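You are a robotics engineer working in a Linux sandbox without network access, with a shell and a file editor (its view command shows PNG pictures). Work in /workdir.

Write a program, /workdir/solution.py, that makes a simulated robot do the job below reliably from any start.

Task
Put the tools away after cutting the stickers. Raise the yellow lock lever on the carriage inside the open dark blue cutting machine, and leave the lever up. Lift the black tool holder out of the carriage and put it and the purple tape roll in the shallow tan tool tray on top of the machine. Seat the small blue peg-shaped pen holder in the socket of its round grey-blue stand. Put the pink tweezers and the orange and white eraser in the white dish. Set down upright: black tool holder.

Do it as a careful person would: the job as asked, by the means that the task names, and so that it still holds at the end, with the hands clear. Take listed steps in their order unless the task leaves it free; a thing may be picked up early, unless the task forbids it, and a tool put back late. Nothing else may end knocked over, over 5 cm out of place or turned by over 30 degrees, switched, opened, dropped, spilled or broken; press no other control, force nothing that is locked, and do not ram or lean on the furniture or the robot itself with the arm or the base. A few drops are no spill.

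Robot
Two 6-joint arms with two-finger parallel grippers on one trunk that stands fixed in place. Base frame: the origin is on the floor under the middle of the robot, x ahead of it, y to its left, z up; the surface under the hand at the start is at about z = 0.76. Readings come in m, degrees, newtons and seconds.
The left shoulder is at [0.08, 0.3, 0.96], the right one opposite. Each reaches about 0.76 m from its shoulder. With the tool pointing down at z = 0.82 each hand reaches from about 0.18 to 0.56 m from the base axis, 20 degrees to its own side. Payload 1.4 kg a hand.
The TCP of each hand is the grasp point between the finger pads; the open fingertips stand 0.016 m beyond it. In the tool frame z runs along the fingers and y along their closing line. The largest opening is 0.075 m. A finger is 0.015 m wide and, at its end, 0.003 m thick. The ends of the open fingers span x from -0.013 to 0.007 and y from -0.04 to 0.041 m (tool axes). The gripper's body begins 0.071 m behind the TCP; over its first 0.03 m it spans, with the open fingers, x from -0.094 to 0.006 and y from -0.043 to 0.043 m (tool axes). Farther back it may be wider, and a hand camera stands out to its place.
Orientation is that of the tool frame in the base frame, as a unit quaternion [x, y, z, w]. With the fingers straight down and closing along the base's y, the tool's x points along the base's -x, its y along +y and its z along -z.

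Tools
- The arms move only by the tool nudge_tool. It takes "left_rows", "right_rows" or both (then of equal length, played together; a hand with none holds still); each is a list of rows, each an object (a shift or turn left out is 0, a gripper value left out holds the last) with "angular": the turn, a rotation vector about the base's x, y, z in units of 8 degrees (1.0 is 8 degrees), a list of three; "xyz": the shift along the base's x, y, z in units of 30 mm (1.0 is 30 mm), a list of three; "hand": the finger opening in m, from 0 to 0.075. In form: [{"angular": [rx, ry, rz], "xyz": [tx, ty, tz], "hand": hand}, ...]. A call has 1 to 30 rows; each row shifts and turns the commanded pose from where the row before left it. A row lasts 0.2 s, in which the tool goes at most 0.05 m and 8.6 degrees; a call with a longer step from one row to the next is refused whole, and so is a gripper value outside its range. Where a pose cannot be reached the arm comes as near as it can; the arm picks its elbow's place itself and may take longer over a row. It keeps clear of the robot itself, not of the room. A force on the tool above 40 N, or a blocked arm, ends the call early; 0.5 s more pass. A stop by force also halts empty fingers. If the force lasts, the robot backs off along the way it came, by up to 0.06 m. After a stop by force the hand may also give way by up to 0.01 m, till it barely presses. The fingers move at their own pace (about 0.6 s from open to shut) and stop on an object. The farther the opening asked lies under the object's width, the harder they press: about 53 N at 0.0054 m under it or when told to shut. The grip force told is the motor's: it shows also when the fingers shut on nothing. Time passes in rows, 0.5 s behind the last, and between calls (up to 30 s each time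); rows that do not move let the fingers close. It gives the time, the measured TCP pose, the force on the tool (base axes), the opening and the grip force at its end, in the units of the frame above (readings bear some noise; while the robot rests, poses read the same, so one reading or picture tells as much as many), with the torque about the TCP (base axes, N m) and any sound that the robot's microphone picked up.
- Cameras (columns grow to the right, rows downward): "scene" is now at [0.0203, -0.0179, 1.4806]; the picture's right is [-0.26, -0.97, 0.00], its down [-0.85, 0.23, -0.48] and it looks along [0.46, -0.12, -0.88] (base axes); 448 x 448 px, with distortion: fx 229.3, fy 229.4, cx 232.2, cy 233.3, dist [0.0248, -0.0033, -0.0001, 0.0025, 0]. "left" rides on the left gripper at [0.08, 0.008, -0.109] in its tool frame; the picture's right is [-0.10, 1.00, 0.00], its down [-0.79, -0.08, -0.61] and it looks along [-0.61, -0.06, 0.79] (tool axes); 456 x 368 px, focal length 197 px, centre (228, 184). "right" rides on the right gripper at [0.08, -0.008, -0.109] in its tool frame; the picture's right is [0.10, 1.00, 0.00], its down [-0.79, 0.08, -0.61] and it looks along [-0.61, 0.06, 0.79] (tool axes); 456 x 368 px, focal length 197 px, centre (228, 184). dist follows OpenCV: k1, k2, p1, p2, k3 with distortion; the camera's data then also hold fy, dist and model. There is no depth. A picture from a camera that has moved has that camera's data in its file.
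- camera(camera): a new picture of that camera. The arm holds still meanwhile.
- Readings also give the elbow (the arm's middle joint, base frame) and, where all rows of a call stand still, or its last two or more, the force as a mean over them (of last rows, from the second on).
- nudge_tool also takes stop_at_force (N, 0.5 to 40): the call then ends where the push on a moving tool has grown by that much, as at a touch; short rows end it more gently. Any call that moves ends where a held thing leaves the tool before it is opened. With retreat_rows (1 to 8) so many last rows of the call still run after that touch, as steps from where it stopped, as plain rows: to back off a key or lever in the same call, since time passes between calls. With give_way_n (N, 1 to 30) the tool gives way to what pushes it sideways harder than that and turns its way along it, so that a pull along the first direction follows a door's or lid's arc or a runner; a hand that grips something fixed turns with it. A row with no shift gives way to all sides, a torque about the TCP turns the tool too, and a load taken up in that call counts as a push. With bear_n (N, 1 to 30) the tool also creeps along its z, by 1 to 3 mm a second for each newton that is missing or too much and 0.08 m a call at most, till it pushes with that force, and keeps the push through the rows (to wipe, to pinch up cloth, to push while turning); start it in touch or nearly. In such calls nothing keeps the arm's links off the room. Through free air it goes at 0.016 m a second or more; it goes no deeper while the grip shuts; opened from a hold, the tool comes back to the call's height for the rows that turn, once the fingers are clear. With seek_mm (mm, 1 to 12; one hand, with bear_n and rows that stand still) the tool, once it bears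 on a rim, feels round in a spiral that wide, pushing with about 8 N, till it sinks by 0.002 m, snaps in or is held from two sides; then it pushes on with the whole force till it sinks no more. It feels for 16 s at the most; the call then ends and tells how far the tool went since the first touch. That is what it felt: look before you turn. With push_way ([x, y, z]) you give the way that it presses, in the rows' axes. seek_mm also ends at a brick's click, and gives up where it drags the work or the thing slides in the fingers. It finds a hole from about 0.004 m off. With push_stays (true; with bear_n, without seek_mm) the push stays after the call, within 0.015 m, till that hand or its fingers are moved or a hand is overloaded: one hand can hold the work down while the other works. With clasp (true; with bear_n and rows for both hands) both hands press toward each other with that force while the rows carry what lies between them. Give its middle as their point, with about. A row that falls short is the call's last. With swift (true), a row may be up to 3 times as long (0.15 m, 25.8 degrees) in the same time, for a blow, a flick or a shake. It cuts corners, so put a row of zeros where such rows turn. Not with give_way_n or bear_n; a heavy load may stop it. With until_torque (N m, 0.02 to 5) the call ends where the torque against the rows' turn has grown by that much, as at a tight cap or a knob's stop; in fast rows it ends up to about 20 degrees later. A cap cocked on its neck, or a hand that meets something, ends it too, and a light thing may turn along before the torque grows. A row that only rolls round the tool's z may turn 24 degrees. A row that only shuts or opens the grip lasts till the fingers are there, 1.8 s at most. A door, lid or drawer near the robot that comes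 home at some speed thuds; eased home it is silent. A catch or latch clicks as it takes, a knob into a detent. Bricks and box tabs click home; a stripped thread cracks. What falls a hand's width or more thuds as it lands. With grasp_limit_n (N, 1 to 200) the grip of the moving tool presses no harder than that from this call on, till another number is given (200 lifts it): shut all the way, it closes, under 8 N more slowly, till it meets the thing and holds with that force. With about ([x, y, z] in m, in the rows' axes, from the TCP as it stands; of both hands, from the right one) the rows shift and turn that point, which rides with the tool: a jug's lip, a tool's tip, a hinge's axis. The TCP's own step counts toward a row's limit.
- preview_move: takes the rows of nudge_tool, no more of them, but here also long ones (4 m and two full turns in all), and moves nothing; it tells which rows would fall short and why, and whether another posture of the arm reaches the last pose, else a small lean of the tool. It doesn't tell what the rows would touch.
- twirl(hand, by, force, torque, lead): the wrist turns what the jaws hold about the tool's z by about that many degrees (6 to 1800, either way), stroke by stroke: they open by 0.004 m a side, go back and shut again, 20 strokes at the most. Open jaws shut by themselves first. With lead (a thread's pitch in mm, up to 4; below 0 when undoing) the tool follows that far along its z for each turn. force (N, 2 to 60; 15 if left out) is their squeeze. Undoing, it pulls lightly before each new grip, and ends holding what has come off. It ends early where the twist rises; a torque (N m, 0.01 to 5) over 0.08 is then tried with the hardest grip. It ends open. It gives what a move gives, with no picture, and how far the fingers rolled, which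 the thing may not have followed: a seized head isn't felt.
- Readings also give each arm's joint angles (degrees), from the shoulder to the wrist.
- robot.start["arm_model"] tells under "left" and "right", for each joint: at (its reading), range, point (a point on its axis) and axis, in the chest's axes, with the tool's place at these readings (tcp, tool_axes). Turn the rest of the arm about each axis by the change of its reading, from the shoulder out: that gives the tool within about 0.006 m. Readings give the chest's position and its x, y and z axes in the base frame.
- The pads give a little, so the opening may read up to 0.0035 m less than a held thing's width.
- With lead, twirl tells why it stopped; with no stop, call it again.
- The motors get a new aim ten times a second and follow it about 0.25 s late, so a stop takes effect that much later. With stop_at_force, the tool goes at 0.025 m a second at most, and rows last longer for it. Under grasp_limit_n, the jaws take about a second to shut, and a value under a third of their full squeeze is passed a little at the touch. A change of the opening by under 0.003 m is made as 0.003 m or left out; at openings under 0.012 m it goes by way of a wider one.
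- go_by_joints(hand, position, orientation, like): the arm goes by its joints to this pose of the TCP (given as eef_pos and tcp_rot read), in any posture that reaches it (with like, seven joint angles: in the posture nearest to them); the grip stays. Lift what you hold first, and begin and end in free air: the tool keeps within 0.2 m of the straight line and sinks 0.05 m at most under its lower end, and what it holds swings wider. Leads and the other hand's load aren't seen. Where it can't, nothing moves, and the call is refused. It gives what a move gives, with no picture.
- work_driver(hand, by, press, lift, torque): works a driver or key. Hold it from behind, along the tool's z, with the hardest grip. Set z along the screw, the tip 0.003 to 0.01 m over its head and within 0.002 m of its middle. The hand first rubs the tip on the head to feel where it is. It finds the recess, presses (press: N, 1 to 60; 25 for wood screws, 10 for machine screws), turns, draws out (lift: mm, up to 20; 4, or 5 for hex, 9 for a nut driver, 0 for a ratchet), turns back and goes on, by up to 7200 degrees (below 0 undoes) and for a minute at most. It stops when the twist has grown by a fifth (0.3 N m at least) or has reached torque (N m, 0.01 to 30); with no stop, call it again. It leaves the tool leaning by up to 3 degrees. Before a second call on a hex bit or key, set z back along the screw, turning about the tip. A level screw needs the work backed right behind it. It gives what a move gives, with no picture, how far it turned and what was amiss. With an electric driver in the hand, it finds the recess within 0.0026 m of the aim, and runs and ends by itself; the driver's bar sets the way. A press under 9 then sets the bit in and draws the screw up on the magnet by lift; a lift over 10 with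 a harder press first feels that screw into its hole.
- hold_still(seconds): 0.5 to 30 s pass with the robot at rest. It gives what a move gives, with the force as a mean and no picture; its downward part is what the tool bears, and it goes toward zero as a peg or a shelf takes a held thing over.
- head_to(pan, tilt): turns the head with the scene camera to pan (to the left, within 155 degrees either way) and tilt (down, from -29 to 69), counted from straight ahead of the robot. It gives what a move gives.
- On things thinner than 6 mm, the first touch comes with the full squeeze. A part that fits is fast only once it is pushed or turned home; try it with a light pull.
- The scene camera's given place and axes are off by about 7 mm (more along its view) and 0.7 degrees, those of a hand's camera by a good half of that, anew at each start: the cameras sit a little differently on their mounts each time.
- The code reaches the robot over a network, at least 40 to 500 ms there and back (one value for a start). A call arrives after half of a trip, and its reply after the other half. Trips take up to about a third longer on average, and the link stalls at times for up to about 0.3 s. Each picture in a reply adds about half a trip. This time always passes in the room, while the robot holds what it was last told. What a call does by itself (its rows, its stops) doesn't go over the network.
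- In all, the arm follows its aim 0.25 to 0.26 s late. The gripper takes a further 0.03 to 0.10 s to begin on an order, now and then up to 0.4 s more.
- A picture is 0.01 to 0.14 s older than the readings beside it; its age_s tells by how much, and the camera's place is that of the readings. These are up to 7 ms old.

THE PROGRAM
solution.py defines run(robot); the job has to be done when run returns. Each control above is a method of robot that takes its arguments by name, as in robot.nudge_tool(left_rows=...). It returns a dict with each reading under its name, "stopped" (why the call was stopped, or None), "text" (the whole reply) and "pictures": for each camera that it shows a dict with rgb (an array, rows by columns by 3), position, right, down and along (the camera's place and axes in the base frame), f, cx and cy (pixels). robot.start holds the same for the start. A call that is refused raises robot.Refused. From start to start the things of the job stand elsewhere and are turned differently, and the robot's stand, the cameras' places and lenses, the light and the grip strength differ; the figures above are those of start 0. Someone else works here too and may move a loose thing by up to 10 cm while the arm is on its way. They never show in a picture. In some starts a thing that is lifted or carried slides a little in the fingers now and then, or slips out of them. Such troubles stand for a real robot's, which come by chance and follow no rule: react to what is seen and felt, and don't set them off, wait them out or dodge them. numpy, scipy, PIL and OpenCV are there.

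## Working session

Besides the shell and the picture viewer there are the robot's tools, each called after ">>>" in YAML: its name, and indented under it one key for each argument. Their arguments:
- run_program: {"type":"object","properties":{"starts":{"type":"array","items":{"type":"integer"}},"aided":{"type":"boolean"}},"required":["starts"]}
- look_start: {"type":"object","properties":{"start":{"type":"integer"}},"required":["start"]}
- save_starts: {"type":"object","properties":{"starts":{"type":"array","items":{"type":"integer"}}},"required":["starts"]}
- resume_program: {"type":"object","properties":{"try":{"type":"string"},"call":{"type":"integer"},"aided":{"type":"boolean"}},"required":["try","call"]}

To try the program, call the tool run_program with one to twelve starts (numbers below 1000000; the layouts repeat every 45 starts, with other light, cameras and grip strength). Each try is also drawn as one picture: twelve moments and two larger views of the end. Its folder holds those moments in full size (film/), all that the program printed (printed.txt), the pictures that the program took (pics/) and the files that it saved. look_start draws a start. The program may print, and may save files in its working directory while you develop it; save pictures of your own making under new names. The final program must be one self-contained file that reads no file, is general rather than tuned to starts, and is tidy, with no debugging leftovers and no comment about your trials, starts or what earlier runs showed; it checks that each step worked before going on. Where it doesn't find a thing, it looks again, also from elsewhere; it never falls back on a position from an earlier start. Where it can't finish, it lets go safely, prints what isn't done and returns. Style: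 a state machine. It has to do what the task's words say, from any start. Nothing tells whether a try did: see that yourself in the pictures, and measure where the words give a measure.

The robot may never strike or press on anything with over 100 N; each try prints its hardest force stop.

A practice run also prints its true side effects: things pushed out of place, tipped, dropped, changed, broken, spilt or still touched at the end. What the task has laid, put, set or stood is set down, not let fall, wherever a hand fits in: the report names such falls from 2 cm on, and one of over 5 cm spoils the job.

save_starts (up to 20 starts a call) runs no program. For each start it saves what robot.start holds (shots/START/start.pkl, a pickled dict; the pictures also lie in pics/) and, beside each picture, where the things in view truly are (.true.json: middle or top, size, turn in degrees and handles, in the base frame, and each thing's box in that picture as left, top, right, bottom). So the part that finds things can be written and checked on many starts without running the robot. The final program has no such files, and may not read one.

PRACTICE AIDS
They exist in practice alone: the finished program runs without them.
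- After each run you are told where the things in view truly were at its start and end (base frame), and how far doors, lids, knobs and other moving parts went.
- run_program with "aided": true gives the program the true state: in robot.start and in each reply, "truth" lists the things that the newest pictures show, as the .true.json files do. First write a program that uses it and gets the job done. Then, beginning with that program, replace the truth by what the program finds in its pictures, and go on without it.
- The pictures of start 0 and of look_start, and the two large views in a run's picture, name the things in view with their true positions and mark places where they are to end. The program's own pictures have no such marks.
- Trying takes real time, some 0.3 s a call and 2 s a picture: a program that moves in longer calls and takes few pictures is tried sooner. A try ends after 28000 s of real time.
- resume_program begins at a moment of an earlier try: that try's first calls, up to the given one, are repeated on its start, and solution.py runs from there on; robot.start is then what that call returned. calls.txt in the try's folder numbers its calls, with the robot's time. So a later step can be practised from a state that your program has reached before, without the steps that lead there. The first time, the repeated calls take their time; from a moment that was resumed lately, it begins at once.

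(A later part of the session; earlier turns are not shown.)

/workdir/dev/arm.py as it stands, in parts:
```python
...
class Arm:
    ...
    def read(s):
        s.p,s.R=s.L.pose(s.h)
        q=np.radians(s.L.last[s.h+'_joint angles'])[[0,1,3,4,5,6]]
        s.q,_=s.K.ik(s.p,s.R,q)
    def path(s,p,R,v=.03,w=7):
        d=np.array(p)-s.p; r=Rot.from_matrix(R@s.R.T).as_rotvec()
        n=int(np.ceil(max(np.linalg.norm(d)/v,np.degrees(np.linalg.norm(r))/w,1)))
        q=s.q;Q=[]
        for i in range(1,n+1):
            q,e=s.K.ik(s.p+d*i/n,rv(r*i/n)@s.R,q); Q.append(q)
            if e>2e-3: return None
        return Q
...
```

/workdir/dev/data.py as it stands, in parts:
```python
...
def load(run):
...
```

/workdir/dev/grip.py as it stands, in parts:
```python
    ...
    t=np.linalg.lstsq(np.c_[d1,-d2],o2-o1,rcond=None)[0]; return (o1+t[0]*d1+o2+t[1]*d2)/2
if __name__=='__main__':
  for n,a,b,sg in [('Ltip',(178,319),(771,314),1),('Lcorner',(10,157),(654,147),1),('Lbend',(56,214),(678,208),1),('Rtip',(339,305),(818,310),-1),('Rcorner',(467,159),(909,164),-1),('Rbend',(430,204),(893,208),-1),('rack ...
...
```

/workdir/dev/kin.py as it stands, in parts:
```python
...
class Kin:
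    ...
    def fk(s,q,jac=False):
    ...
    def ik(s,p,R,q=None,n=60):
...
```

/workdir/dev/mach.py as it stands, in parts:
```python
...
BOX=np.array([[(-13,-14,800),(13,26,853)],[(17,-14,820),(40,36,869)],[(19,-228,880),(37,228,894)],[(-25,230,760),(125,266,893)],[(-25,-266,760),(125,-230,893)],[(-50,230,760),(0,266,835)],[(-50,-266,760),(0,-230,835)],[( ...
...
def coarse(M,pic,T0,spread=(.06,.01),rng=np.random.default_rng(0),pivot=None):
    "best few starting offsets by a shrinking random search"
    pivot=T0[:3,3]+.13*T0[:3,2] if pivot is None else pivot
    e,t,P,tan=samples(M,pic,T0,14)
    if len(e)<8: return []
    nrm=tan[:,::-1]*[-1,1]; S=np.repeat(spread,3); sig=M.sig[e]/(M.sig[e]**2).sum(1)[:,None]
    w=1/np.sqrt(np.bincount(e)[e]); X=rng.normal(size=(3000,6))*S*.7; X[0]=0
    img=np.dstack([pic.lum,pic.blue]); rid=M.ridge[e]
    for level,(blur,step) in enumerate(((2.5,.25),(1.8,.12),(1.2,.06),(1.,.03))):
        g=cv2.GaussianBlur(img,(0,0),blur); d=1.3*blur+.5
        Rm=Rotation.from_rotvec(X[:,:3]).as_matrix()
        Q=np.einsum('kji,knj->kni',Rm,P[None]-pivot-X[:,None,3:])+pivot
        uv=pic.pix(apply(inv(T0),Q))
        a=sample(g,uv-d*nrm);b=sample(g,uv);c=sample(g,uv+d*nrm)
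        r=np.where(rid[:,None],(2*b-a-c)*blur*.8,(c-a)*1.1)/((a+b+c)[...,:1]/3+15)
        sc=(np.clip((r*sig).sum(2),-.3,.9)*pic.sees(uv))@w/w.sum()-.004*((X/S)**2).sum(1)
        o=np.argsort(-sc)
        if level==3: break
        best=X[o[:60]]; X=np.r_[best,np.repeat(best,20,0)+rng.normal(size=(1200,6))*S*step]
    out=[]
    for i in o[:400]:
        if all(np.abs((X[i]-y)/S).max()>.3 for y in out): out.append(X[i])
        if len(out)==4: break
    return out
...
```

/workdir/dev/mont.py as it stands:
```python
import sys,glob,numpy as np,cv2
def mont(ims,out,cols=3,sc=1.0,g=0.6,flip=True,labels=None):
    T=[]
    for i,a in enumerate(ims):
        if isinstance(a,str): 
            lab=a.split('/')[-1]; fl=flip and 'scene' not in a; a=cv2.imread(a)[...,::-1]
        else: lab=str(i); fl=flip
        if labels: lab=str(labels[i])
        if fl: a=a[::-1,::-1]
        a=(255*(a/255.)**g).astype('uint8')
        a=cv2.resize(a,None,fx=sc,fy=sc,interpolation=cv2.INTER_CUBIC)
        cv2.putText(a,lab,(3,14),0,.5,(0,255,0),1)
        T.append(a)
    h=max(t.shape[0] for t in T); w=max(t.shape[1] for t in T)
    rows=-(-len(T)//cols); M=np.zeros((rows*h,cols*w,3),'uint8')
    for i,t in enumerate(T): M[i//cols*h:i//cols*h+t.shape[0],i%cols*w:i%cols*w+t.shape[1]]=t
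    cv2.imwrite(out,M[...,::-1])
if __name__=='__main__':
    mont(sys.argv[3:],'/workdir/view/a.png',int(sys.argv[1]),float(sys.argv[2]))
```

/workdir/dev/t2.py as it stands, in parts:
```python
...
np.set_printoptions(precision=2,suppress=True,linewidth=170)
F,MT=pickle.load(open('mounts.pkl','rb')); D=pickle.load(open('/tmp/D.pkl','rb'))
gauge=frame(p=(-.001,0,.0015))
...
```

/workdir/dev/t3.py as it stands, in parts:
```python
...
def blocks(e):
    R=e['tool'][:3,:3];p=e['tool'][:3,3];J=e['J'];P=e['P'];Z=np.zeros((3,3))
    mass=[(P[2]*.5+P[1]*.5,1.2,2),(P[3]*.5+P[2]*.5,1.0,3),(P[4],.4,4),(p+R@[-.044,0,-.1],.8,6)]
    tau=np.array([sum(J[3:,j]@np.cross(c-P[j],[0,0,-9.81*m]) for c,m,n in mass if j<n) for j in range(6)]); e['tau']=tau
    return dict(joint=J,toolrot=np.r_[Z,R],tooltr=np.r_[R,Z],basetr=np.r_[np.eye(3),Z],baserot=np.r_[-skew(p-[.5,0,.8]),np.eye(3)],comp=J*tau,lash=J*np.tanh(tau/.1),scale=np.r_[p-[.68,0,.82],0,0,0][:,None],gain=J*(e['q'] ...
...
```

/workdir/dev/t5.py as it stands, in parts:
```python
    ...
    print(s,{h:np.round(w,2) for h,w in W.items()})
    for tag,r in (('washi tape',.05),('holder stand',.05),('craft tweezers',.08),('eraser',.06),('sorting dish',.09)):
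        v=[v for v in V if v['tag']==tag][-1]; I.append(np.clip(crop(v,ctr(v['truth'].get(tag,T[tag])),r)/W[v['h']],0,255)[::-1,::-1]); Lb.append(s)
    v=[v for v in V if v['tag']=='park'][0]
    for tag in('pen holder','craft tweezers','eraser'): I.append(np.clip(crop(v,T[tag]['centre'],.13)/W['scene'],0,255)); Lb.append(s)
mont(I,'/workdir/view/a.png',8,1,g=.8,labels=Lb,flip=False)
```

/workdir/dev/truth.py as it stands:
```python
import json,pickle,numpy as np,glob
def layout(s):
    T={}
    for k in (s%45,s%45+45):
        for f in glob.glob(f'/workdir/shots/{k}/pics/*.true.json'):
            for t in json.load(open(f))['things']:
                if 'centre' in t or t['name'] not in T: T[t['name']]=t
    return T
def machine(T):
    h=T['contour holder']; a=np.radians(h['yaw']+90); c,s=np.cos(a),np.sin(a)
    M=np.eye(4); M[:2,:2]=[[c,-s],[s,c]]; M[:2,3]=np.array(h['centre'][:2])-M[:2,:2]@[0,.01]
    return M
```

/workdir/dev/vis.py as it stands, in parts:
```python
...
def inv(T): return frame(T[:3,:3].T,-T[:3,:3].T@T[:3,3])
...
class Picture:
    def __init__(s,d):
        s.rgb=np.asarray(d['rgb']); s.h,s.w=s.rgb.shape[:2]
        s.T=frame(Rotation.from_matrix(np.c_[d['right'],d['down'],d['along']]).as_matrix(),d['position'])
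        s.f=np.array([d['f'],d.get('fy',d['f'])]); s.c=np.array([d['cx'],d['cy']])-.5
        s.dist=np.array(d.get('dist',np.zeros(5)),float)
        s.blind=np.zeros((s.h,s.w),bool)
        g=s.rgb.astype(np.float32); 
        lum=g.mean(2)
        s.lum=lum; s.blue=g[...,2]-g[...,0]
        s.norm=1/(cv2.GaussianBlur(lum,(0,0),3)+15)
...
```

View /workdir/view/a.png

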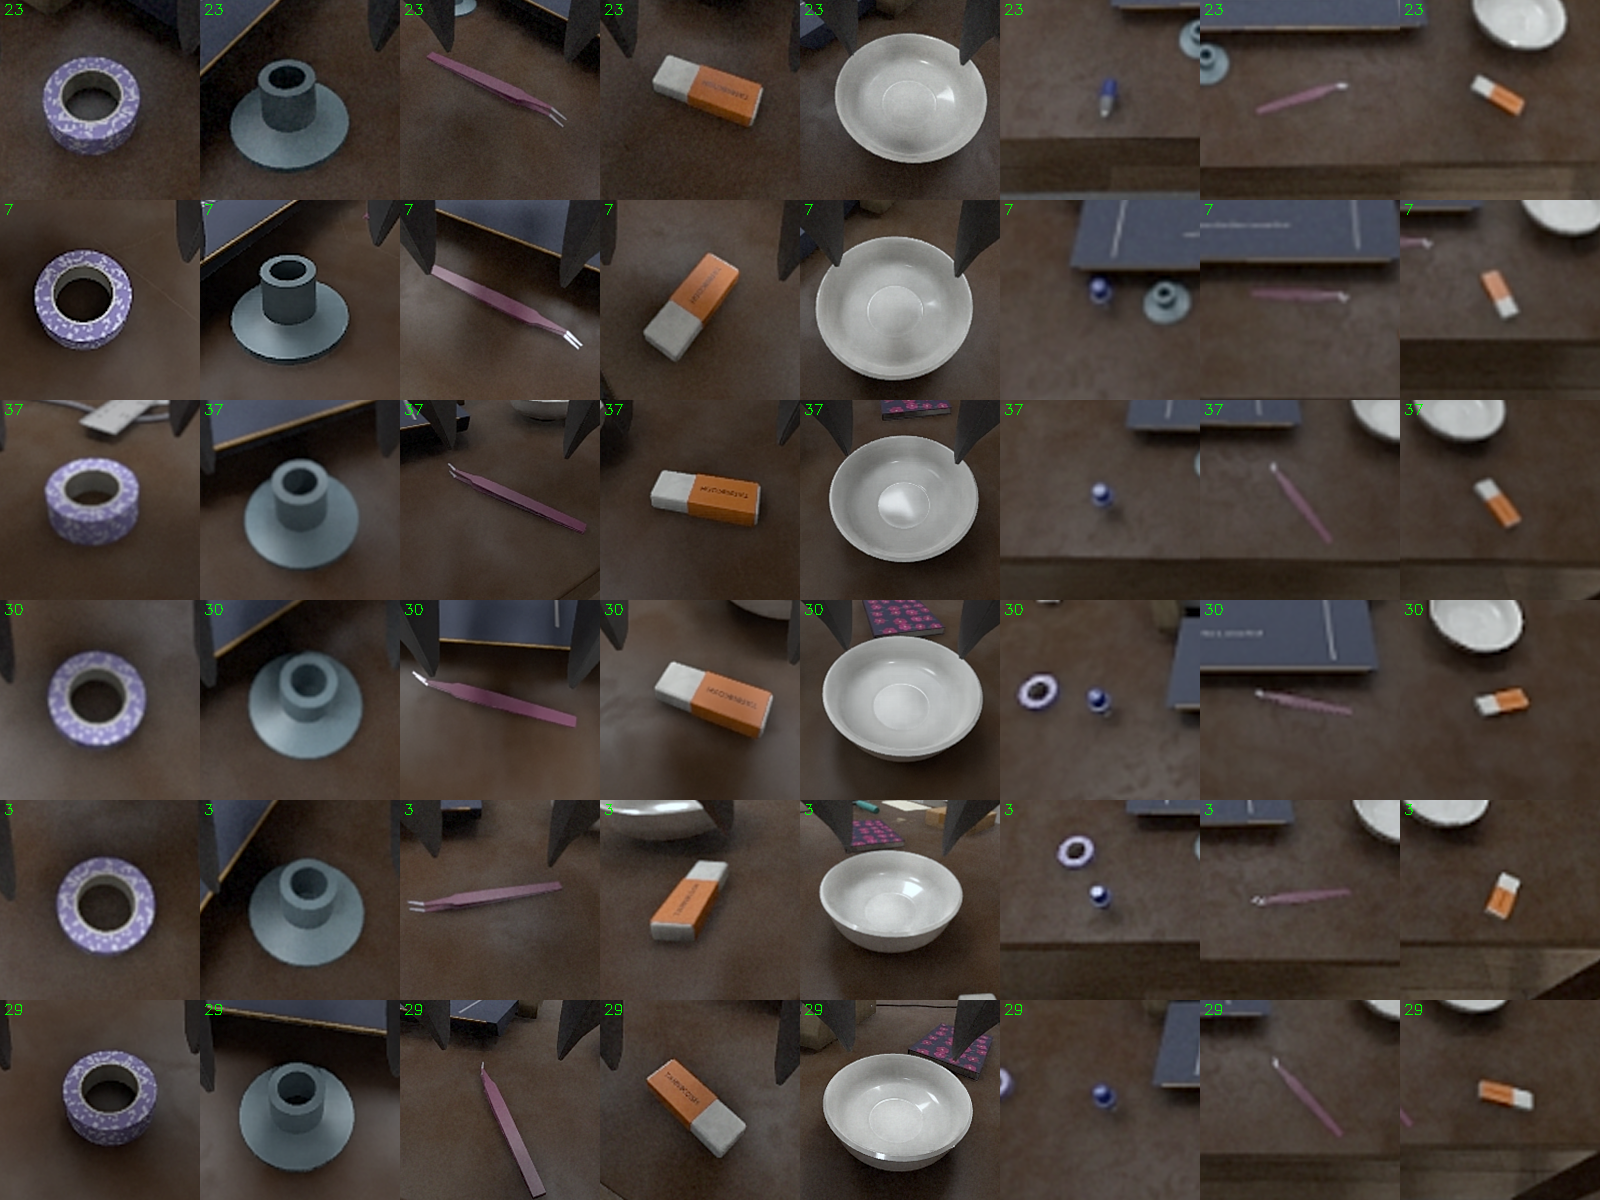

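```bash
mkdir -p /workdir/src; cd /workdir/src; cat > p1_geometry.py <<'E'
import cv2
import numpy as np
from scipy.ndimage import gaussian_filter1d
from scipy.spatial.transform import Rotation

MM = 1e-3
DEG = np.pi / 180
UP = np.array([0.0, 0.0, 1.0])


# ---------------------------------------------------------------- geometry

def unit(v):
    v = np.asarray(v, float)
    return v / (np.linalg.norm(v, axis=-1, keepdims=True) + 1e-12)


def turn(vector):
    return Rotation.from_rotvec(vector).as_matrix()


def frame(rotation=None, origin=(0, 0, 0)):
    pose = np.eye(4)
    pose[:3, 3] = origin
    if rotation is not None:
        pose[:3, :3] = rotation
    return pose


def inverse(pose):
    return frame(pose[:3, :3].T, -pose[:3, :3].T @ pose[:3, 3])


def apply(pose, points):
    return np.asarray(points, float) @ pose[:3, :3].T + pose[:3, 3]


def moved(pose, shift):
    return frame(pose[:3, :3], pose[:3, 3] + shift)


def twisted(pose, twist, pivot=None):
    """The pose turned by twist[:3] about the pivot (its own origin), then shifted by twist[3:]."""
    pivot = pose[:3, 3] if pivot is None else pivot
    rotation = turn(twist[:3])
    return frame(rotation, pivot - rotation @ pivot + twist[3:]) @ pose


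def twist_between(start, end):
    rotation = Rotation.from_matrix(end[:3, :3] @ start[:3, :3].T)
    return np.r_[rotation.as_rotvec(), end[:3, 3] - start[:3, 3]]


def lever_arm(offset):
    """Carries a twist over to a pivot that lies at this offset."""
    carry = np.eye(6)
    carry[3:, :3] = np.cross(np.eye(3), offset).T
    return carry


def spread(angle, length):
    return np.diag(np.repeat([angle, length], 3) ** 2.0)


def aim(heading, lean):
    """Tool axes: the fingers swing from straight down toward the heading (degrees)."""
    return turn(UP * heading * DEG) @ turn([0, -lean * DEG, 0]) @ np.diag([-1.0, 1.0, -1.0])


def corners(low, high):
    return np.array([(x, y, z) for x in (low[0], high[0]) for y in (low[1], high[1])
                     for z in (low[2], high[2])], float)


def lathe(*rings):
    """Points round a convex turned part, from (radius, height) pairs in mm."""
    angles = np.arange(0, 360, 10) * DEG
    return np.concatenate([np.c_[r * np.cos(angles), r * np.sin(angles), angles * 0 + z]
                           for r, z in rings]) * MM
E
cat > p2_pictures.py <<'E'


# ---------------------------------------------------------------- pictures

def colour_cast(rgb):
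    """The camera's gain in each colour, from the bright grey parts of a picture."""
    pixels = np.asarray(rgb, float).reshape(-1, 3) + 1
    light = pixels.mean(1)
    grey = (pixels.max(1) < 250) & (np.ptp(pixels, axis=1) < 0.25 * light)
    if grey.sum() < 500:
        return np.ones(3)
    grey &= light >= np.percentile(light[grey], 60)
    return np.median(pixels[grey] / light[grey, None], axis=0)


def sample(image, pixels):
    flat = pixels.reshape(-1, 2).astype(np.float32)
    grid = np.r_[flat, np.zeros((1024 - len(flat) % 1024, 2), np.float32)].reshape(-1, 1024, 2)
    values = cv2.remap(image, grid, None, cv2.INTER_LINEAR, borderMode=cv2.BORDER_REPLICATE)
    depth = image.shape[2:]
    return values.reshape(-1, *depth)[:len(flat)].reshape(pixels.shape[:-1] + depth)


class Picture:
    """A picture as three layers (light, red - green, blue - green), with its camera."""

    def __init__(self, shot, cast):
        rgb = (np.asarray(shot["rgb"]) / cast).astype(np.float32)
        self.layers = np.dstack([rgb.mean(2), rgb[..., 0] - rgb[..., 1], rgb[..., 2] - rgb[..., 1]])
        axes = Rotation.from_matrix(np.c_[shot["right"], shot["down"], shot["along"]])
        self.pose = frame(axes.as_matrix(), shot["position"])
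        self.focal = np.array([shot["f"], shot.get("fy", shot["f"])])
        self.centre = np.array([shot["cx"], shot["cy"]]) - 0.5
        self.distortion = np.array(shot.get("dist", np.zeros(5)), float)
        self.blind = np.zeros(rgb.shape[:2], bool)

    def pixels(self, points, camera):
        """Where points fall, given the camera's pose in their frame; far off if behind it."""
        local = apply(inverse(camera), points)
        flat = np.clip(local[..., :2] / np.maximum(local[..., 2:], 1e-4), -3, 3)
        if self.distortion.any():
            k1, k2, p1, p2, k3 = self.distortion
            x, y = np.moveaxis(np.clip(flat, -1.6, 1.6), -1, 0)
            r = x * x + y * y
            radial = 1 + r * (k1 + r * (k2 + r * k3))
            flat = np.stack([x * radial + 2 * p1 * x * y + p2 * (r + 2 * x * x),
                             y * radial + 2 * p2 * x * y + p1 * (r + 2 * y * y)], -1)
        return flat * self.focal + self.centre

    def shows(self, pixels, border=3):
        size = np.array(self.blind.shape[::-1])
        inside = ((pixels > border) & (pixels < size - 1 - border)).all(-1)
        index = np.where(inside[..., None], pixels + 0.5, 0).astype(int)
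        return inside & ~self.blind[index[..., 1], index[..., 0]]

    def covered(self, parts, camera, margin=0):
        """The pixels that convex parts cover."""
        mask = np.zeros(self.blind.shape, np.uint8)
        for part in parts:
            part = part[apply(inverse(camera), part)[:, 2] > 0.01]
            if len(part) > 2:
                hull = cv2.convexHull(np.round(self.pixels(part, camera)).astype(np.int32))
                cv2.fillConvexPoly(mask, hull, 1)
        return cv2.dilate(mask, np.ones((2 * margin + 1,) * 2, np.uint8)) > 0


class Edges:
    """Straight edges of a body, each with the contrast expected across it.

    A row holds both ends in mm, the contrast in the three layers, and 1 for a
    thin line or 0 for a step. The blocks are boxes that may hide the edges.
    """

    def __init__(self, rows, blocks=()):
        rows = np.array(rows, float)
        self.start, self.end = rows[:, :3] * MM, rows[:, 3:6] * MM
        self.contrast, self.thin = rows[:, 6:9], rows[:, 9] > 0
        self.blocks = np.reshape(blocks, (-1, 2, 3)) * MM

    def samples(self, picture, camera, gap):
        """Visible points about a gap (pixels) apart: edge numbers, places, normals in the picture."""
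        points = np.linspace(self.start, self.end, 120, axis=1)
        pixels = picture.pixels(points, camera)
        steps = np.gradient(pixels, axis=1)
        keep = picture.shows(pixels, 4)
        run = np.cumsum(np.linalg.norm(steps, axis=2) * keep, axis=1)
        keep &= np.diff((run / gap + 0.5).astype(int), axis=1, prepend=0) > 0
        edge, place = np.nonzero(keep)
        rays = points[edge, place] - camera[:3, 3]
        bounds = (self.blocks[:, :, None] - camera[:3, 3]) / np.where(rays == 0, 1e-9, rays)
        enter, leave = bounds.min(1).max(-1), bounds.max(1).min(-1)
        hidden = (enter < leave) & (leave > 0) & ((1 - enter) * np.linalg.norm(rays, axis=1) > 4 * MM)
        edge, place = edge[~hidden.any(0)], place[~hidden.any(0)]
        normals = unit(steps[edge, place])[:, ::-1] * [-1, 1]
        return edge, points[edge, place], normals, self.contrast[edge], self.thin[edge]


class Outline:
    """The outline of a thing made of convex parts, with its contrast to what lies behind."""

    def __init__(self, parts, contrast):
        self.parts, self.contrast = parts, np.array(contrast, float)

    def samples(self, picture, camera, gap):
        found, hulls = [], []
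        for number, part in enumerate(self.parts):
            pixels = picture.pixels(part, camera).astype(np.float32)
            ring = cv2.convexHull(pixels, returnPoints=False)[:, 0]
            hulls.append(pixels[ring])
            ring = np.r_[ring, ring[0]]
            steps = np.diff(pixels[ring], axis=0)
            run = np.r_[0, np.cumsum(np.linalg.norm(steps, axis=1))]
            for length in np.arange(gap / 4, run[-1], max(gap / 2, run[-1] / 50)):
                i = np.searchsorted(run, length) - 1
                share = (length - run[i]) / (run[i + 1] - run[i])
                point = part[ring[i]] + share * (part[ring[i + 1]] - part[ring[i]])
                found.append((number, *point, -steps[i, 1], steps[i, 0]))
        found = np.reshape(found, (-1, 6))
        pixels = picture.pixels(found[:, 1:4], camera)
        keep = picture.shows(pixels)
        for number, hull in enumerate(hulls):
            depth = np.array([cv2.pointPolygonTest(hull, tuple(p), True) for p in pixels])
            keep &= (found[:, 0] == number) | (depth < -0.7)
        found = found[keep]
        sector = (np.arctan2(found[:, 5], found[:, 4]) / (45 * DEG) + 4).astype(int)
        return (sector, found[:, 1:4], unit(found[:, 4:]), np.tile(self.contrast, (len(found), 1)),
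                np.zeros(len(found), bool))


def contrast_profiles(picture, pixels, normals, thin, reach):
    """The contrast in each layer, and the brightness, at half-pixel steps across edges."""
    offsets = np.arange(-reach - 4, reach + 4.01, 0.5)
    along = np.linspace(-2, 2, 5)[:, None] * (normals[:, ::-1] * [1, -1])[:, None, None]
    grid = pixels[:, None, None] + offsets[:, None, None] * normals[:, None, None] + along
    profile = sample(picture.layers, grid).mean(2)
    step = 4.5 * gaussian_filter1d(profile, 1.8, axis=1, order=1)
    line = -14 * gaussian_filter1d(profile, 2.6, axis=1, order=2, truncate=6)
    light = gaussian_filter1d(profile[..., 0], 5, axis=1) + 15
    return offsets, np.where(thin[:, None, None], line, step), light


def find_edges(body, picture, camera, reach):
    """Searches across the body's edges for the contrast that they should have."""
    edge, points, normals, contrast, thin = body.samples(picture, camera, 7)
    pixels = picture.pixels(points, camera)
    if not len(edge):
        return edge, points, pixels, normals, thin
    offsets, profile, light = contrast_profiles(picture, pixels, normals, thin, reach)
    response = np.einsum("nok,nk->no", profile, contrast) / (contrast ** 2).sum(1)[:, None]
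    before, peak, after = response[:, :-2], response[:, 1:-1], response[:, 2:]
    offsets, strength = offsets[1:-1], peak / light[:, 1:-1]
    fits = (peak > before) & (peak >= after) & (strength > 0.35) & (abs(offsets) <= reach)
    merit = fits * np.minimum(strength, 1) * np.exp(-0.5 * (offsets / reach) ** 2)
    exact = offsets + 0.25 * (before - after) / np.minimum(before - 2 * peak + after, -1e-6)
    best = np.arange(len(edge)), merit.argmax(1)
    return edge, points, pixels + exact[best][:, None] * normals, normals, fits[best]


class Match:
    """A camera pose in a body's frame, refined until the body's edges lie on the picture's.

    The pose is sought as a twist from the guess about the pivot; doubt is that
    twist's covariance. The score is the share of the visible edges that was found.
    """

    def __init__(self, body, picture, guess, doubt, pivot, twist=np.zeros(6), reaches=(5, 3, 2, 2)):
        self.twist, self.score, self.count = twist, 0.0, 0
        self.camera = twisted(guess, twist, pivot)
        trust = np.linalg.inv(doubt)
        for reach in reaches:
            edge, points, seen, normals, found = find_edges(body, picture, self.camera, reach)
            if found.sum() < 8:
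                return
            edge, points, seen, normals = edge[found], points[found], seen[found], normals[found]

            def misses(trial):
                return ((picture.pixels(points, twisted(guess, trial, pivot)) - seen) * normals).sum(1)

            for _ in range(3):
                miss = misses(self.twist)
                slope = np.array([misses(self.twist + d) - miss for d in np.eye(6) * 1e-5]).T / 1e-5
                weight = 1 / (0.4 ** 2 * (1 + np.bincount(edge)[edge] / 8) * (1 + (4 * miss / reach) ** 2))
                self.information = slope.T @ (weight[:, None] * slope)
                self.twist = self.twist - np.linalg.solve(self.information + trust,
                                                          slope.T @ (weight * miss) + trust @ self.twist)
            self.camera = twisted(guess, self.twist, pivot)
        self.count = int((abs(misses(self.twist)) < 1.2).sum())
        self.score = self.count / len(found)


def rough_twists(body, picture, guess, doubt, pivot):
    """A few distinct twists that lay the edges roughly right, by a shrinking random search."""
    edge, points, normals, contrast, thin = body.samples(picture, guess, 14)
    if len(edge) < 8:
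        return []
    random = np.random.default_rng(0)
    scale = np.linalg.cholesky(doubt).T
    weight = np.bincount(edge)[edge] ** -0.5
    contrast = contrast / (contrast ** 2).sum(1)[:, None]
    trials = np.r_[np.zeros((1, 6)), random.normal(size=(3000, 6))]
    for blur, step in ((2.5, 0.3), (1.8, 0.15), (1.2, 0.07), (1.0, 0)):
        twists = trials @ scale
        turned = np.einsum("kji,knj->kni", turn(twists[:, :3]), points - pivot - twists[:, None, 3:])
        pixels = picture.pixels(turned + pivot, guess)
        layers = cv2.GaussianBlur(picture.layers, (0, 0), blur)
        before, on, after = (sample(layers, pixels + s * (1.3 * blur + 0.5) * normals) for s in (-1, 0, 1))
        seen = np.where(thin[:, None], (2 * on - before - after) * 0.8 * blur, (after - before) * 1.1)
        response = (seen * contrast).sum(2) / ((before + on + after)[..., 0] / 3 + 15)
        merit = (np.clip(response, -0.3, 0.9) * picture.shows(pixels)) @ weight / weight.sum()
        trials = trials[np.argsort(0.003 * (trials ** 2).sum(1) - merit)]
        if step:
            trials = np.r_[trials[:60], np.repeat(trials[:60], 20, 0) + step * random.normal(size=(1200, 6))]
    distinct = []
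    for trial in trials[:400]:
        if len(distinct) < 4 and all(abs(trial - other).max() > 0.4 for other in distinct):
            distinct.append(trial)
    return [trial @ scale for trial in distinct]


def search(body, picture, guess, doubt, pivot):
    """The best match of a body that may lie many pixels from where it is expected."""
    twists = rough_twists(body, picture, guess, doubt, pivot) or [np.zeros(6)]
    return max((Match(body, picture, guess, doubt, pivot, twist) for twist in twists),
               key=lambda match: match.score * match.count)
E
cd ../dev; cat > core.py <<'E'
import glob,sys,pickle
sys.path.insert(0,'/workdir/dev')
for f in sorted(glob.glob('/workdir/src/p*.py')): exec(compile(open(f).read(),f,'exec'))
from truth import layout,machine
from mont import mont
np.set_printoptions(precision=2,suppress=True,linewidth=170)
def views(run):
    L=pickle.load(open(run+'/log.pkl','rb')); V=[]; last=dict(L[0][2]); cast={}
    for i,(n,kw,o) in enumerate(L[1:]):
        last.update(o)
        if n=='camera':
            h=kw['camera']; raw=o['pictures'][h]; cast.setdefault(h,colour_cast(raw['rgb']))
            d=dict(h=h,raw=raw,pic=Picture(raw,cast[h]),tag=o.get('tag'),truth={t['name']:t for t in o.get('truth',[])},call=i+1)
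            if h!='scene':
                d['tool']=frame(Rotation.from_quat(last[h+'_tcp_rot']).as_matrix(),last[h+'_eef_pos']); d['w']=last[h+'_gripper_width']; d['q']=np.radians(last[h+'_joint angles'])[[0,1,3,4,5,6]]
            V.append(d)
    return V,L[0][2]
def rgb_of(pic):
    l,a,b=np.moveaxis(pic.layers,-1,0); g=l-(a+b)/3; return np.clip(np.dstack([g+a,g,g+b]),0,255)
def draw(pic,items,sc=2,g=.6):
    a=(255*(rgb_of(pic)/255.)**g).astype('uint8'); a[pic.blind]=a[pic.blind]*.7; a=cv2.resize(a,None,fx=sc,fy=sc,interpolation=cv2.INTER_CUBIC)
    for body,cam in items:
        e,P,q,n,ok=find_edges(body,pic,cam,2); uv=pic.pixels(P,cam); good=ok&(np.linalg.norm(q-uv,axis=1)<1.2)
        for u,k in zip(uv,good): cv2.circle(a,tuple(((u+.5)*sc).astype(int)),1,(0,255,0) if k else (255,0,0),-1)
    return a
E
cat > t6.py <<'E'
from core import *
import mach
M=pickle.load(open('model.pkl','rb')); print(type(M))
D=pickle.load(open('/tmp/D.pkl','rb'))
rows=np.c_[M.A*1e3,M.B*1e3,np.zeros((22,3)),M.ridge]
B=Edges(rows,mach.BOX*1e3); S=[[] for _ in rows]; cast={}
for s in (7,30,29,23,3,37):
    V,st=views('/workdir/runs/008_start%d'%s)
    for h in('left','right'): cast[s,h]=colour_cast([v for v in V if v['h']==h][0]['raw']['rgb'])
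for d in D:
    if d['ok']<.6: continue
    pic=Picture(d['raw'],cast[d['s'],d['h']]); pic.blind=d['pic'].blind
    e,P,n,c,th=B.samples(pic,d['T'],7); o,r,l=contrast_profiles(pic,pic.pixels(P,d['T']),n,th,2); r=(r/l[...,None])[:,abs(o)<=.6]
    for k in set(e): m=r[e==k].mean(0); S[k].append(m[np.linalg.norm(m,axis=1).argmax()])
for k in range(22): rows[k,6:9]=np.median(S[k],0); print('%-10s'%M.name[k],rows[k],np.std(S[k],0))
pickle.dump((M.name,rows),open('rows.pkl','wb'))
E
python t6.py
```

```text
<class 'mach.Model'>
coverback  [ -60.28  225.    796.27  -60.28 -225.    796.27    0.87   -0.08    0.19    0.  ] [0.16 0.01 0.03]
strip      [-196.25  208.    793.98 -196.25 -208.    793.98    0.79    0.19   -0.34    1.  ] [0.1  0.02 0.05]
coverL     [-192.    228.25  794.32  -75.    228.25  795.32    0.35   -0.14    0.2     0.  ] [0.2  0.02 0.03]
coverR     [ -75.01 -225.32  795.91 -192.01 -225.32  794.91    0.25   -0.14    0.22    0.  ] [0.15 0.02 0.02]
lineL      [-178.01  172.33  795.05  -76.01  172.33  796.05    0.52   -0.     -0.03    1.  ] [0.1  0.01 0.01]
lineR      [-178.01 -170.14  795.    -76.01 -170.14  796.      0.54    0.     -0.03    1.  ] [0.12 0.01 0.01]
text       [-143.05   76.    795.   -143.05  -76.    795.      0.23    0.     -0.02    1.  ] [0.09 0.   0.01]
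bed        [ -37.38  215.    792.33  -37.38 -215.    792.33   -0.94    0.03   -0.04    0.  ] [0.15 0.01 0.02]
rod        [  32.16  150.    806.99   32.16 -150.    806.99    1.09   -0.02    0.02    1.  ] [0.24 0.02 0.02]
lip        [  16.82  210.    876.47   16.82 -210.    876.47   -0.55    0.04   -0.13    0.  ] [0.25 0.01 0.03]
top        [ 26.07 210.   893.7   26.07 -20.   893.7   -0.79   0.04  -0.09   0.  ] [0.19 0.03 0.05]
sideL      [ 18.31 229.51 808.    18.31 229.51 874.    -0.43  -0.09   0.14   0.  ] [0.13 0.02 0.02]
sideR      [  17.5  -226.4   874.     17.5  -226.4   808.     -0.62   -0.09    0.17    0.  ] [0.13 0.02 0.03]
topL       [ 25.   230.42 894.28 115.   230.42 895.28  -0.32  -0.09   0.18   0.  ] [0.22 0.03 0.06]
trayF      [ 40.47 192.   893.95  40.47   8.   893.95  -0.06  -0.13   0.21   0.  ] [0.34 0.06 0.1 ]
trayB      [111.11 192.   888.52 111.11   8.   888.52   0.65   0.12  -0.17   0.  ] [0.31 0.06 0.09]
carT       [ 18.72  29.   867.84  18.72  -7.   867.84   0.64  -0.     0.01   0.  ] [0.26 0.02 0.02]
carL       [ 20.07  33.06 824.    20.07  33.06 864.     0.68   0.01   0.01   0.  ] [0.19 0.02 0.02]
carR       [ 20.07 -13.35 864.    20.07 -13.35 850.     0.62   0.01  -0.01   0.  ] [0.23 0.02 0.02]
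padL       [-23.82 182.   802.17 -23.82 222.   802.17   0.61  -0.02   0.02   0.  ] [0.19 0.01 0.02]
padR       [ -24.08 -222.    802.67  -24.08 -182.    802.67    0.58   -0.01    0.02    0.  ] [0.18 0.02 0.02]
panelF     [  26.75  -45.    905.67   26.75 -215.    905.67   -0.82    0.04   -0.07    0.  ] [0.16 0.02 0.05]
```

```bash
cd /workdir/dev; cat > ba2.py <<'E'
from core import *
from kin import Kin
import mach
names,rows=pickle.load(open('rows.pkl','rb')); BOX=mach.BOX*1e3
F,MT=pickle.load(open('mounts.pkl','rb')); gauge=frame(origin=(-.001,0,.0015))
SH={'washi tape':Outline([lathe((22.7,0),(22.7,15))],(.4,-.1,.5)),
 'holder stand':Outline([lathe((30,0),(30,3),(14,10)),lathe((13.5,10),(13.5,30))],(.4,-.35,.2)),
 'pen holder':Outline([lathe((13.5,29.5),(13.5,32)),lathe((8.8,32),(8.8,49),(8,50))],(0,-.3,.8)),
 'sorting dish':Outline([lathe((30,0),(50,18),(60,38),(59,41))],(1,-.1,.1))}
def hand_parts(w):
    parts=[corners((-94,-47,-85),(8,47,-69))*MM]
    for s in(-1,1): parts.append(np.array([(x,s*(w*500+y),z) for xs,ys,z in(((-10,7),(0,2),16),((-22,7),(0,5),-4),((-52,7),(0,20),-42),((-70,7),(0,24),-70)) for x in xs for y in ys])*MM)
    return parts
def blocks(K,q):
    p,R,J,P=K.fk(q,True); Z=np.zeros((3,3)); J=np.r_[J[3:],J[:3]]
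    mass=[(P[2]*.5+P[1]*.5,1.2,2),(P[3]*.5+P[2]*.5,1.0,3),(P[4],.4,4),(p+R@[-.044,0,-.1],.8,6)]
    tau=np.array([sum(J[:3,j]@np.cross(c-P[j],[0,0,-9.81*m]) for c,m,n in mass if j<n) for j in range(6)])
    return np.c_[J,np.r_[R,Z],np.r_[Z,R],np.r_[Z,np.eye(3)]],(J*tau)[:,1:5],tau
if __name__=='__main__':
  D=[]
  for s in (7,30,29,23,3,37):
    V,st=views('/workdir/runs/008_start%d'%s); TM=machine(layout(s))
    for v in V:
        if v['h']=='scene' or v['tag'][0]=='f' and v['tag'][1:].isdigit(): continue
        K=Kin(st,v['h']); v['q']=K.ik(v['tool'][:3,3],v['tool'][:3,:3],v['q'])[0]; v['B'],v['C'],v['tau']=blocks(K,v['q'])
        v['mount']=gauge@MT[s,v['h']]; v['pic'].blind=v['pic'].covered(hand_parts(v['w']),v['mount'],3); v['TM']=TM; v['arm']=(s,v['h']); 
        v['obj']={}
        for n in SH:
            t=v['truth'].get(n)
            if t and t.get('tilt',0)==0 and n==v['tag']: v['obj'][n]=inverse(TM)@frame(origin=np.r_[t.get('centre',t.get('top'))[:2],.76])
        del v['raw'],v['truth']; D.append(v)
  arms=sorted({v['arm'] for v in D}); body=Edges(rows,BOX)
  SP=np.r_[[.02]*6,[.004]*3,[.002]*3,[.0007]*3]; SN=np.repeat([.002,.0007],3)
  cam=lambda v,x:inverse(v['TM'])@twisted(v['tool'],x)@v['mount']
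  old={(d['s'],d['h'],round(d['tool'][0,3],4),round(d['tool'][1,3],4)):d for d in pickle.load(open('/tmp/D.pkl','rb')) if d['ok']>.6}
  for a in arms:
    W=[v for v in D if v['arm']==a]; H=np.diag(1/SP**2); g=0
    for v in W:
        d=old.get((*a,round(v['tool'][0,3],4),round(v['tool'][1,3],4)))
        if d: x=twist_between(v['tool'],d['TM']@d['T']@inverse(v['mount'])); A=v['B']/SN[:,None]/3; H=H+A.T@A; g=g+A.T@(x/SN/3)
    for v in W: v['x']=v['B']@np.linalg.solve(H,g)
  for it,R in enumerate((7,6,5,4,3,3,2,2,2,2)):
    ne=len(rows); n0=2*ne+4+15*len(arms); N=n0+6*len(D); H=np.zeros((N,N)); g=np.zeros(N)
    dirs=unit(body.end-body.start); U=unit(np.cross(dirs,[.3,.31,.9])); Wd=np.cross(dirs,U)
    H[range(2*ne),range(2*ne)]=1/(.0003 if it<2 else .003)**2; i=np.arange(2*ne,2*ne+4); H[i,i]=1/.01**2; i=np.arange(2*ne+4,n0); H[i,i]=np.tile(1/SP**2,len(arms))
    for k,v in enumerate(D):
        iv=n0+6*k+np.arange(6); ia=2*ne+4+15*arms.index(v['arm'])+np.arange(15); idx=np.r_[iv,ia,2*ne+np.arange(4)]
        A=np.c_[np.eye(6),-v['B'],-v['C']]/SN[:,None]; H[np.ix_(idx,idx)]+=A.T@A; g[idx]+=A.T@(v['x']/SN); v['res']={}
        for n,b,O in [('m',body,np.eye(4))]+[(n,SH[n],O) for n,O in v['obj'].items()]:
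            c=lambda x:inverse(O)@cam(v,x)
            e,P,q,nr,ok=find_edges(b,v['pic'],c(v['x']),R); tot=len(e); e,P,q,nr=e[ok],P[ok],q[ok],nr[ok]
            if len(e)<4: continue
            f=lambda x,dP=0:((v['pic'].pixels(P+dP,c(x))-q)*nr).sum(1)
            r=f(v['x']); J=np.zeros((len(e),6+2*ne)); J[:,:6]=np.array([f(v['x']+d)-r for d in np.eye(6)*1e-5]).T/1e-5; j=np.arange(len(e))
            if n=='m': J[j,6+2*e]=(f(v['x'],U[e]*1e-5)-r)/1e-5; J[j,7+2*e]=(f(v['x'],Wd[e]*1e-5)-r)/1e-5
            w=1/(.16*(1+np.bincount(e)[e]/8)*(1+(4*r/R)**2))*(1 if n=='m' else .1); idx=np.r_[iv,np.arange(2*ne)]
            H[np.ix_(idx,idx)]+=J.T@(w[:,None]*J); g[idx]+=J.T@(w*r); v['res'][n]=(e,r,tot)
    dx=-np.linalg.solve(H,g); d=dx[:2*ne].reshape(-1,2); dP=U*d[:,:1]+Wd*d[:,1:]; body.start+=dP; body.end+=dP
    for k,v in enumerate(D): v['x']=v['x']+dx[n0+6*k:n0+6*k+6]; v['cam']=cam(v,v['x']); v['loc']=v['x']-v['B']@dx[2*ne+4:n0].reshape(-1,15)[arms.index(v['arm'])]-v['C']@dx[2*ne:2*ne+4]
    print(R,round(abs(dP).max()*1e3,2),{n:round(np.mean([(abs(v['res'][n][1])<1).sum()/v['res'][n][2] for v in D if n in v['res']]),2) for n in ['m',*SH]},np.std([v['loc'] for v in D],0)*[57,57,57,1e3,1e3,1e3])
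  th=dx[2*ne+4:n0].reshape(-1,15); print('comp',dx[2*ne:2*ne+4]*57,'tau',np.mean([v['tau'] for v in D],0)); print(np.c_[th[:,:9]*57,th[:,9:]*1e3]); print(th.mean(0)*np.r_[[57]*9,[1e3]*6])
  rows[:,:3]=body.start*1e3; rows[:,3:6]=body.end*1e3
  for k,n in enumerate(names):
    pv=[np.median(v['res']['m'][1][v['res']['m'][0]==k]) for v in D if 'm' in v['res'] and (v['res']['m'][0]==k).sum()>2]
    print('%-10s'%n,rows[k,:6],len(pv),'%.2f'%np.sqrt(np.mean(np.square(pv))))
  pickle.dump((names,rows),open('rows2.pkl','wb'))
  for v in D: v['pic'].layers=v['pic'].layers.astype(np.float16)
  pickle.dump(D,open('/tmp/D2.pkl','wb'))
E
time python ba2.py
```

```text
7 3.05 {'m': np.float64(0.35), 'washi tape': np.float64(0.21), 'holder stand': np.float64(0.22), 'pen holder': np.float64(0.23), 'sorting dish': np.float64(0.16)} [0.12 0.12 0.13 0.81 0.95 0.84]
6 1.37 {'m': np.float64(0.78), 'washi tape': np.float64(0.47), 'holder stand': np.float64(0.39), 'pen holder': np.float64(0.52), 'sorting dish': np.float64(0.33)} [0.14 0.13 0.14 0.94 1.   0.91]
5 2.62 {'m': np.float64(0.86), 'washi tape': np.float64(0.62), 'holder stand': np.float64(0.65), 'pen holder': np.float64(0.84), 'sorting dish': np.float64(0.43)} [0.13 0.12 0.13 0.91 0.99 0.9 ]
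4 1.9 {'m': np.float64(0.9), 'washi tape': np.float64(0.77), 'holder stand': np.float64(0.84), 'pen holder': np.float64(0.9), 'sorting dish': np.float64(0.7)} [0.12 0.11 0.13 0.87 0.99 0.86]
3 0.38 {'m': np.float64(0.91), 'washi tape': np.float64(0.78), 'holder stand': np.float64(0.89), 'pen holder': np.float64(0.89), 'sorting dish': np.float64(0.77)} [0.11 0.1  0.12 0.84 0.98 0.86]
3 0.27 {'m': np.float64(0.92), 'washi tape': np.float64(0.77), 'holder stand': np.float64(0.89), 'pen holder': np.float64(0.89), 'sorting dish': np.float64(0.81)} [0.11 0.1  0.12 0.83 0.99 0.85]
2 0.19 {'m': np.float64(0.93), 'washi tape': np.float64(0.76), 'holder stand': np.float64(0.89), 'pen holder': np.float64(0.86), 'sorting dish': np.float64(0.83)} [0.1  0.09 0.11 0.8  0.96 0.83]
2 0.11 {'m': np.float64(0.93), 'washi tape': np.float64(0.74), 'holder stand': np.float64(0.89), 'pen holder': np.float64(0.86), 'sorting dish': np.float64(0.81)} [0.1  0.09 0.11 0.79 0.94 0.81]
2 0.11 {'m': np.float64(0.93), 'washi tape': np.float64(0.72), 'holder stand': np.float64(0.89), 'pen holder': np.float64(0.85), 'sorting dish': np.float64(0.78)} [0.1  0.08 0.11 0.77 0.93 0.79]
2 0.08 {'m': np.float64(0.93), 'washi tape': np.float64(0.71), 'holder stand': np.float64(0.89), 'pen holder': np.float64(0.86), 'sorting dish': np.float64(0.78)} [0.1  0.08 0.11 0.77 0.93 0.79]
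comp [ 0.04 -0.01  0.56  0.57] tau [ 0.    8.13  4.62  0.66 -0.06 -0.  ]
[[-0.73 -0.04  0.21  0.06 -1.84  1.02  0.21 -0.28 -0.04 -0.26 -0.28 -2.11  2.12  1.73  0.24]
 [ 0.07  0.05 -0.13  0.19  0.46 -0.88 -0.08  0.1  -0.04  0.77  0.44 -0.92  1.13  0.71  0.41]
 [-0.29  0.14 -0.16  0.8  -1.18  0.11 -0.05 -0.   -0.01 -0.86  0.53  0.11  2.34  1.47  0.18]
 [ 0.12 -0.25  0.47 -1.51  0.31  1.02 -0.24  0.08  0.04  0.99  0.42 -1.2  -2.   -0.76  1.06]
 [-0.26 -0.23  0.52 -0.66 -1.12 -0.7   0.04  0.02  0.02 -0.18  0.36 -0.98  0.64  1.07  0.37]
 [ 0.26  1.15 -2.3   4.78  1.24 -2.71 -0.1   0.14 -0.14 -1.07  2.73  3.53  5.56  0.59 -0.48]
 [ 0.37 -0.77  0.91 -2.26  1.08 -4.44  0.02 -0.22  0.18  0.28 -0.21 -0.41 -5.31 -3.22  1.46]
 [ 0.54 -0.86  0.67 -2.07  1.18  0.31  0.   -0.35  0.01  1.32 -0.21 -0.9  -4.24  0.59  0.21]
 [-0.61 -0.02  0.14  1.13 -2.04 -0.26 -0.07 -0.66 -0.   -0.56  1.4  -1.59  5.07  0.44 -0.3 ]
 [-0.35  0.98 -0.94  2.88  0.53  1.79 -0.13 -0.09  0.06 -1.39  1.24 -0.82  6.33 -0.01 -0.24]
 [ 0.19 -0.26  0.29 -0.4   0.35  0.4   0.04 -0.08 -0.01 -0.51 -0.3  -1.33 -0.03  0.55 -0.14]
 [-0.16 -0.23  0.01 -0.82 -0.54  3.6  -0.13 -0.05  0.16  2.   -1.32 -0.27 -1.61 -1.21  0.48]]
[-0.07 -0.03 -0.03  0.18 -0.13 -0.06 -0.04 -0.12  0.02  0.04  0.4  -0.57  0.83  0.16  0.27]
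coverback  [ -64.93  225.    793.31  -64.93 -225.    793.31] 200 0.24
strip      [-202.33  208.    793.43 -202.33 -208.    793.43] 136 0.12
coverL     [-192.    228.93  793.44  -75.    228.93  794.44] 85 0.14
coverR     [ -74.99 -228.78  794.19 -191.99 -228.78  793.19] 95 0.23
lineL      [-178.    173.01  793.82  -76.    173.01  794.82] 101 0.18
lineR      [-178.   -172.75  793.52  -76.   -172.75  794.52] 103 0.17
text       [-148.24   76.    793.03 -148.24  -76.    793.03] 122 0.46
bed        [ -42.27  215.    789.53  -42.27 -215.    789.53] 198 0.18
rod        [  28.54  150.    802.68   28.54 -150.    802.68] 185 0.22
lip        [  13.29  210.    873.74   13.29 -210.    873.74] 200 0.30
top        [ 25.21 210.   889.73  25.21 -20.   889.73] 0 nan
sideL      [ 14.61 230.69 808.    14.61 230.69 874.  ] 65 0.23
sideR      [  13.89 -229.88  874.     13.89 -229.88  808.  ] 94 0.22
topL       [ 25.04 231.94 890.58 115.04 231.94 891.58] 23 0.27
trayF      [ 37.58 192.   891.3   37.58   8.   891.3 ] 0 nan
trayB      [109.46 192.   883.61 109.46   8.   883.61] 91 0.13
carT       [ 16.98  29.   863.58  16.98  -7.   863.58] 104 0.36
carL       [ 17.16  32.79 824.    17.16  32.79 864.  ] 87 0.69
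carR       [ 17.73 -14.06 864.    17.73 -14.06 850.  ] 7 0.19
padL       [-28.47 182.   799.25 -28.47 222.   799.25] 68 0.19
padR       [ -28.45 -222.    799.29  -28.45 -182.    799.29] 76 0.12
panelF     [  23.58  -45.    902.87   23.58 -215.    902.87] 140 0.20
numpy/_core/fromnumeric.py:3860: RuntimeWarning: Mean of empty slice.
  return _methods._mean(a, axis=axis, dtype=dtype,
numpy/_core/_methods.py:144: RuntimeWarning: invalid value encountered in scalar divide
  ret = ret.dtype.type(ret / rcount)

real	0m17.914s
user	0m16.953s
sys	0m1.065s
```

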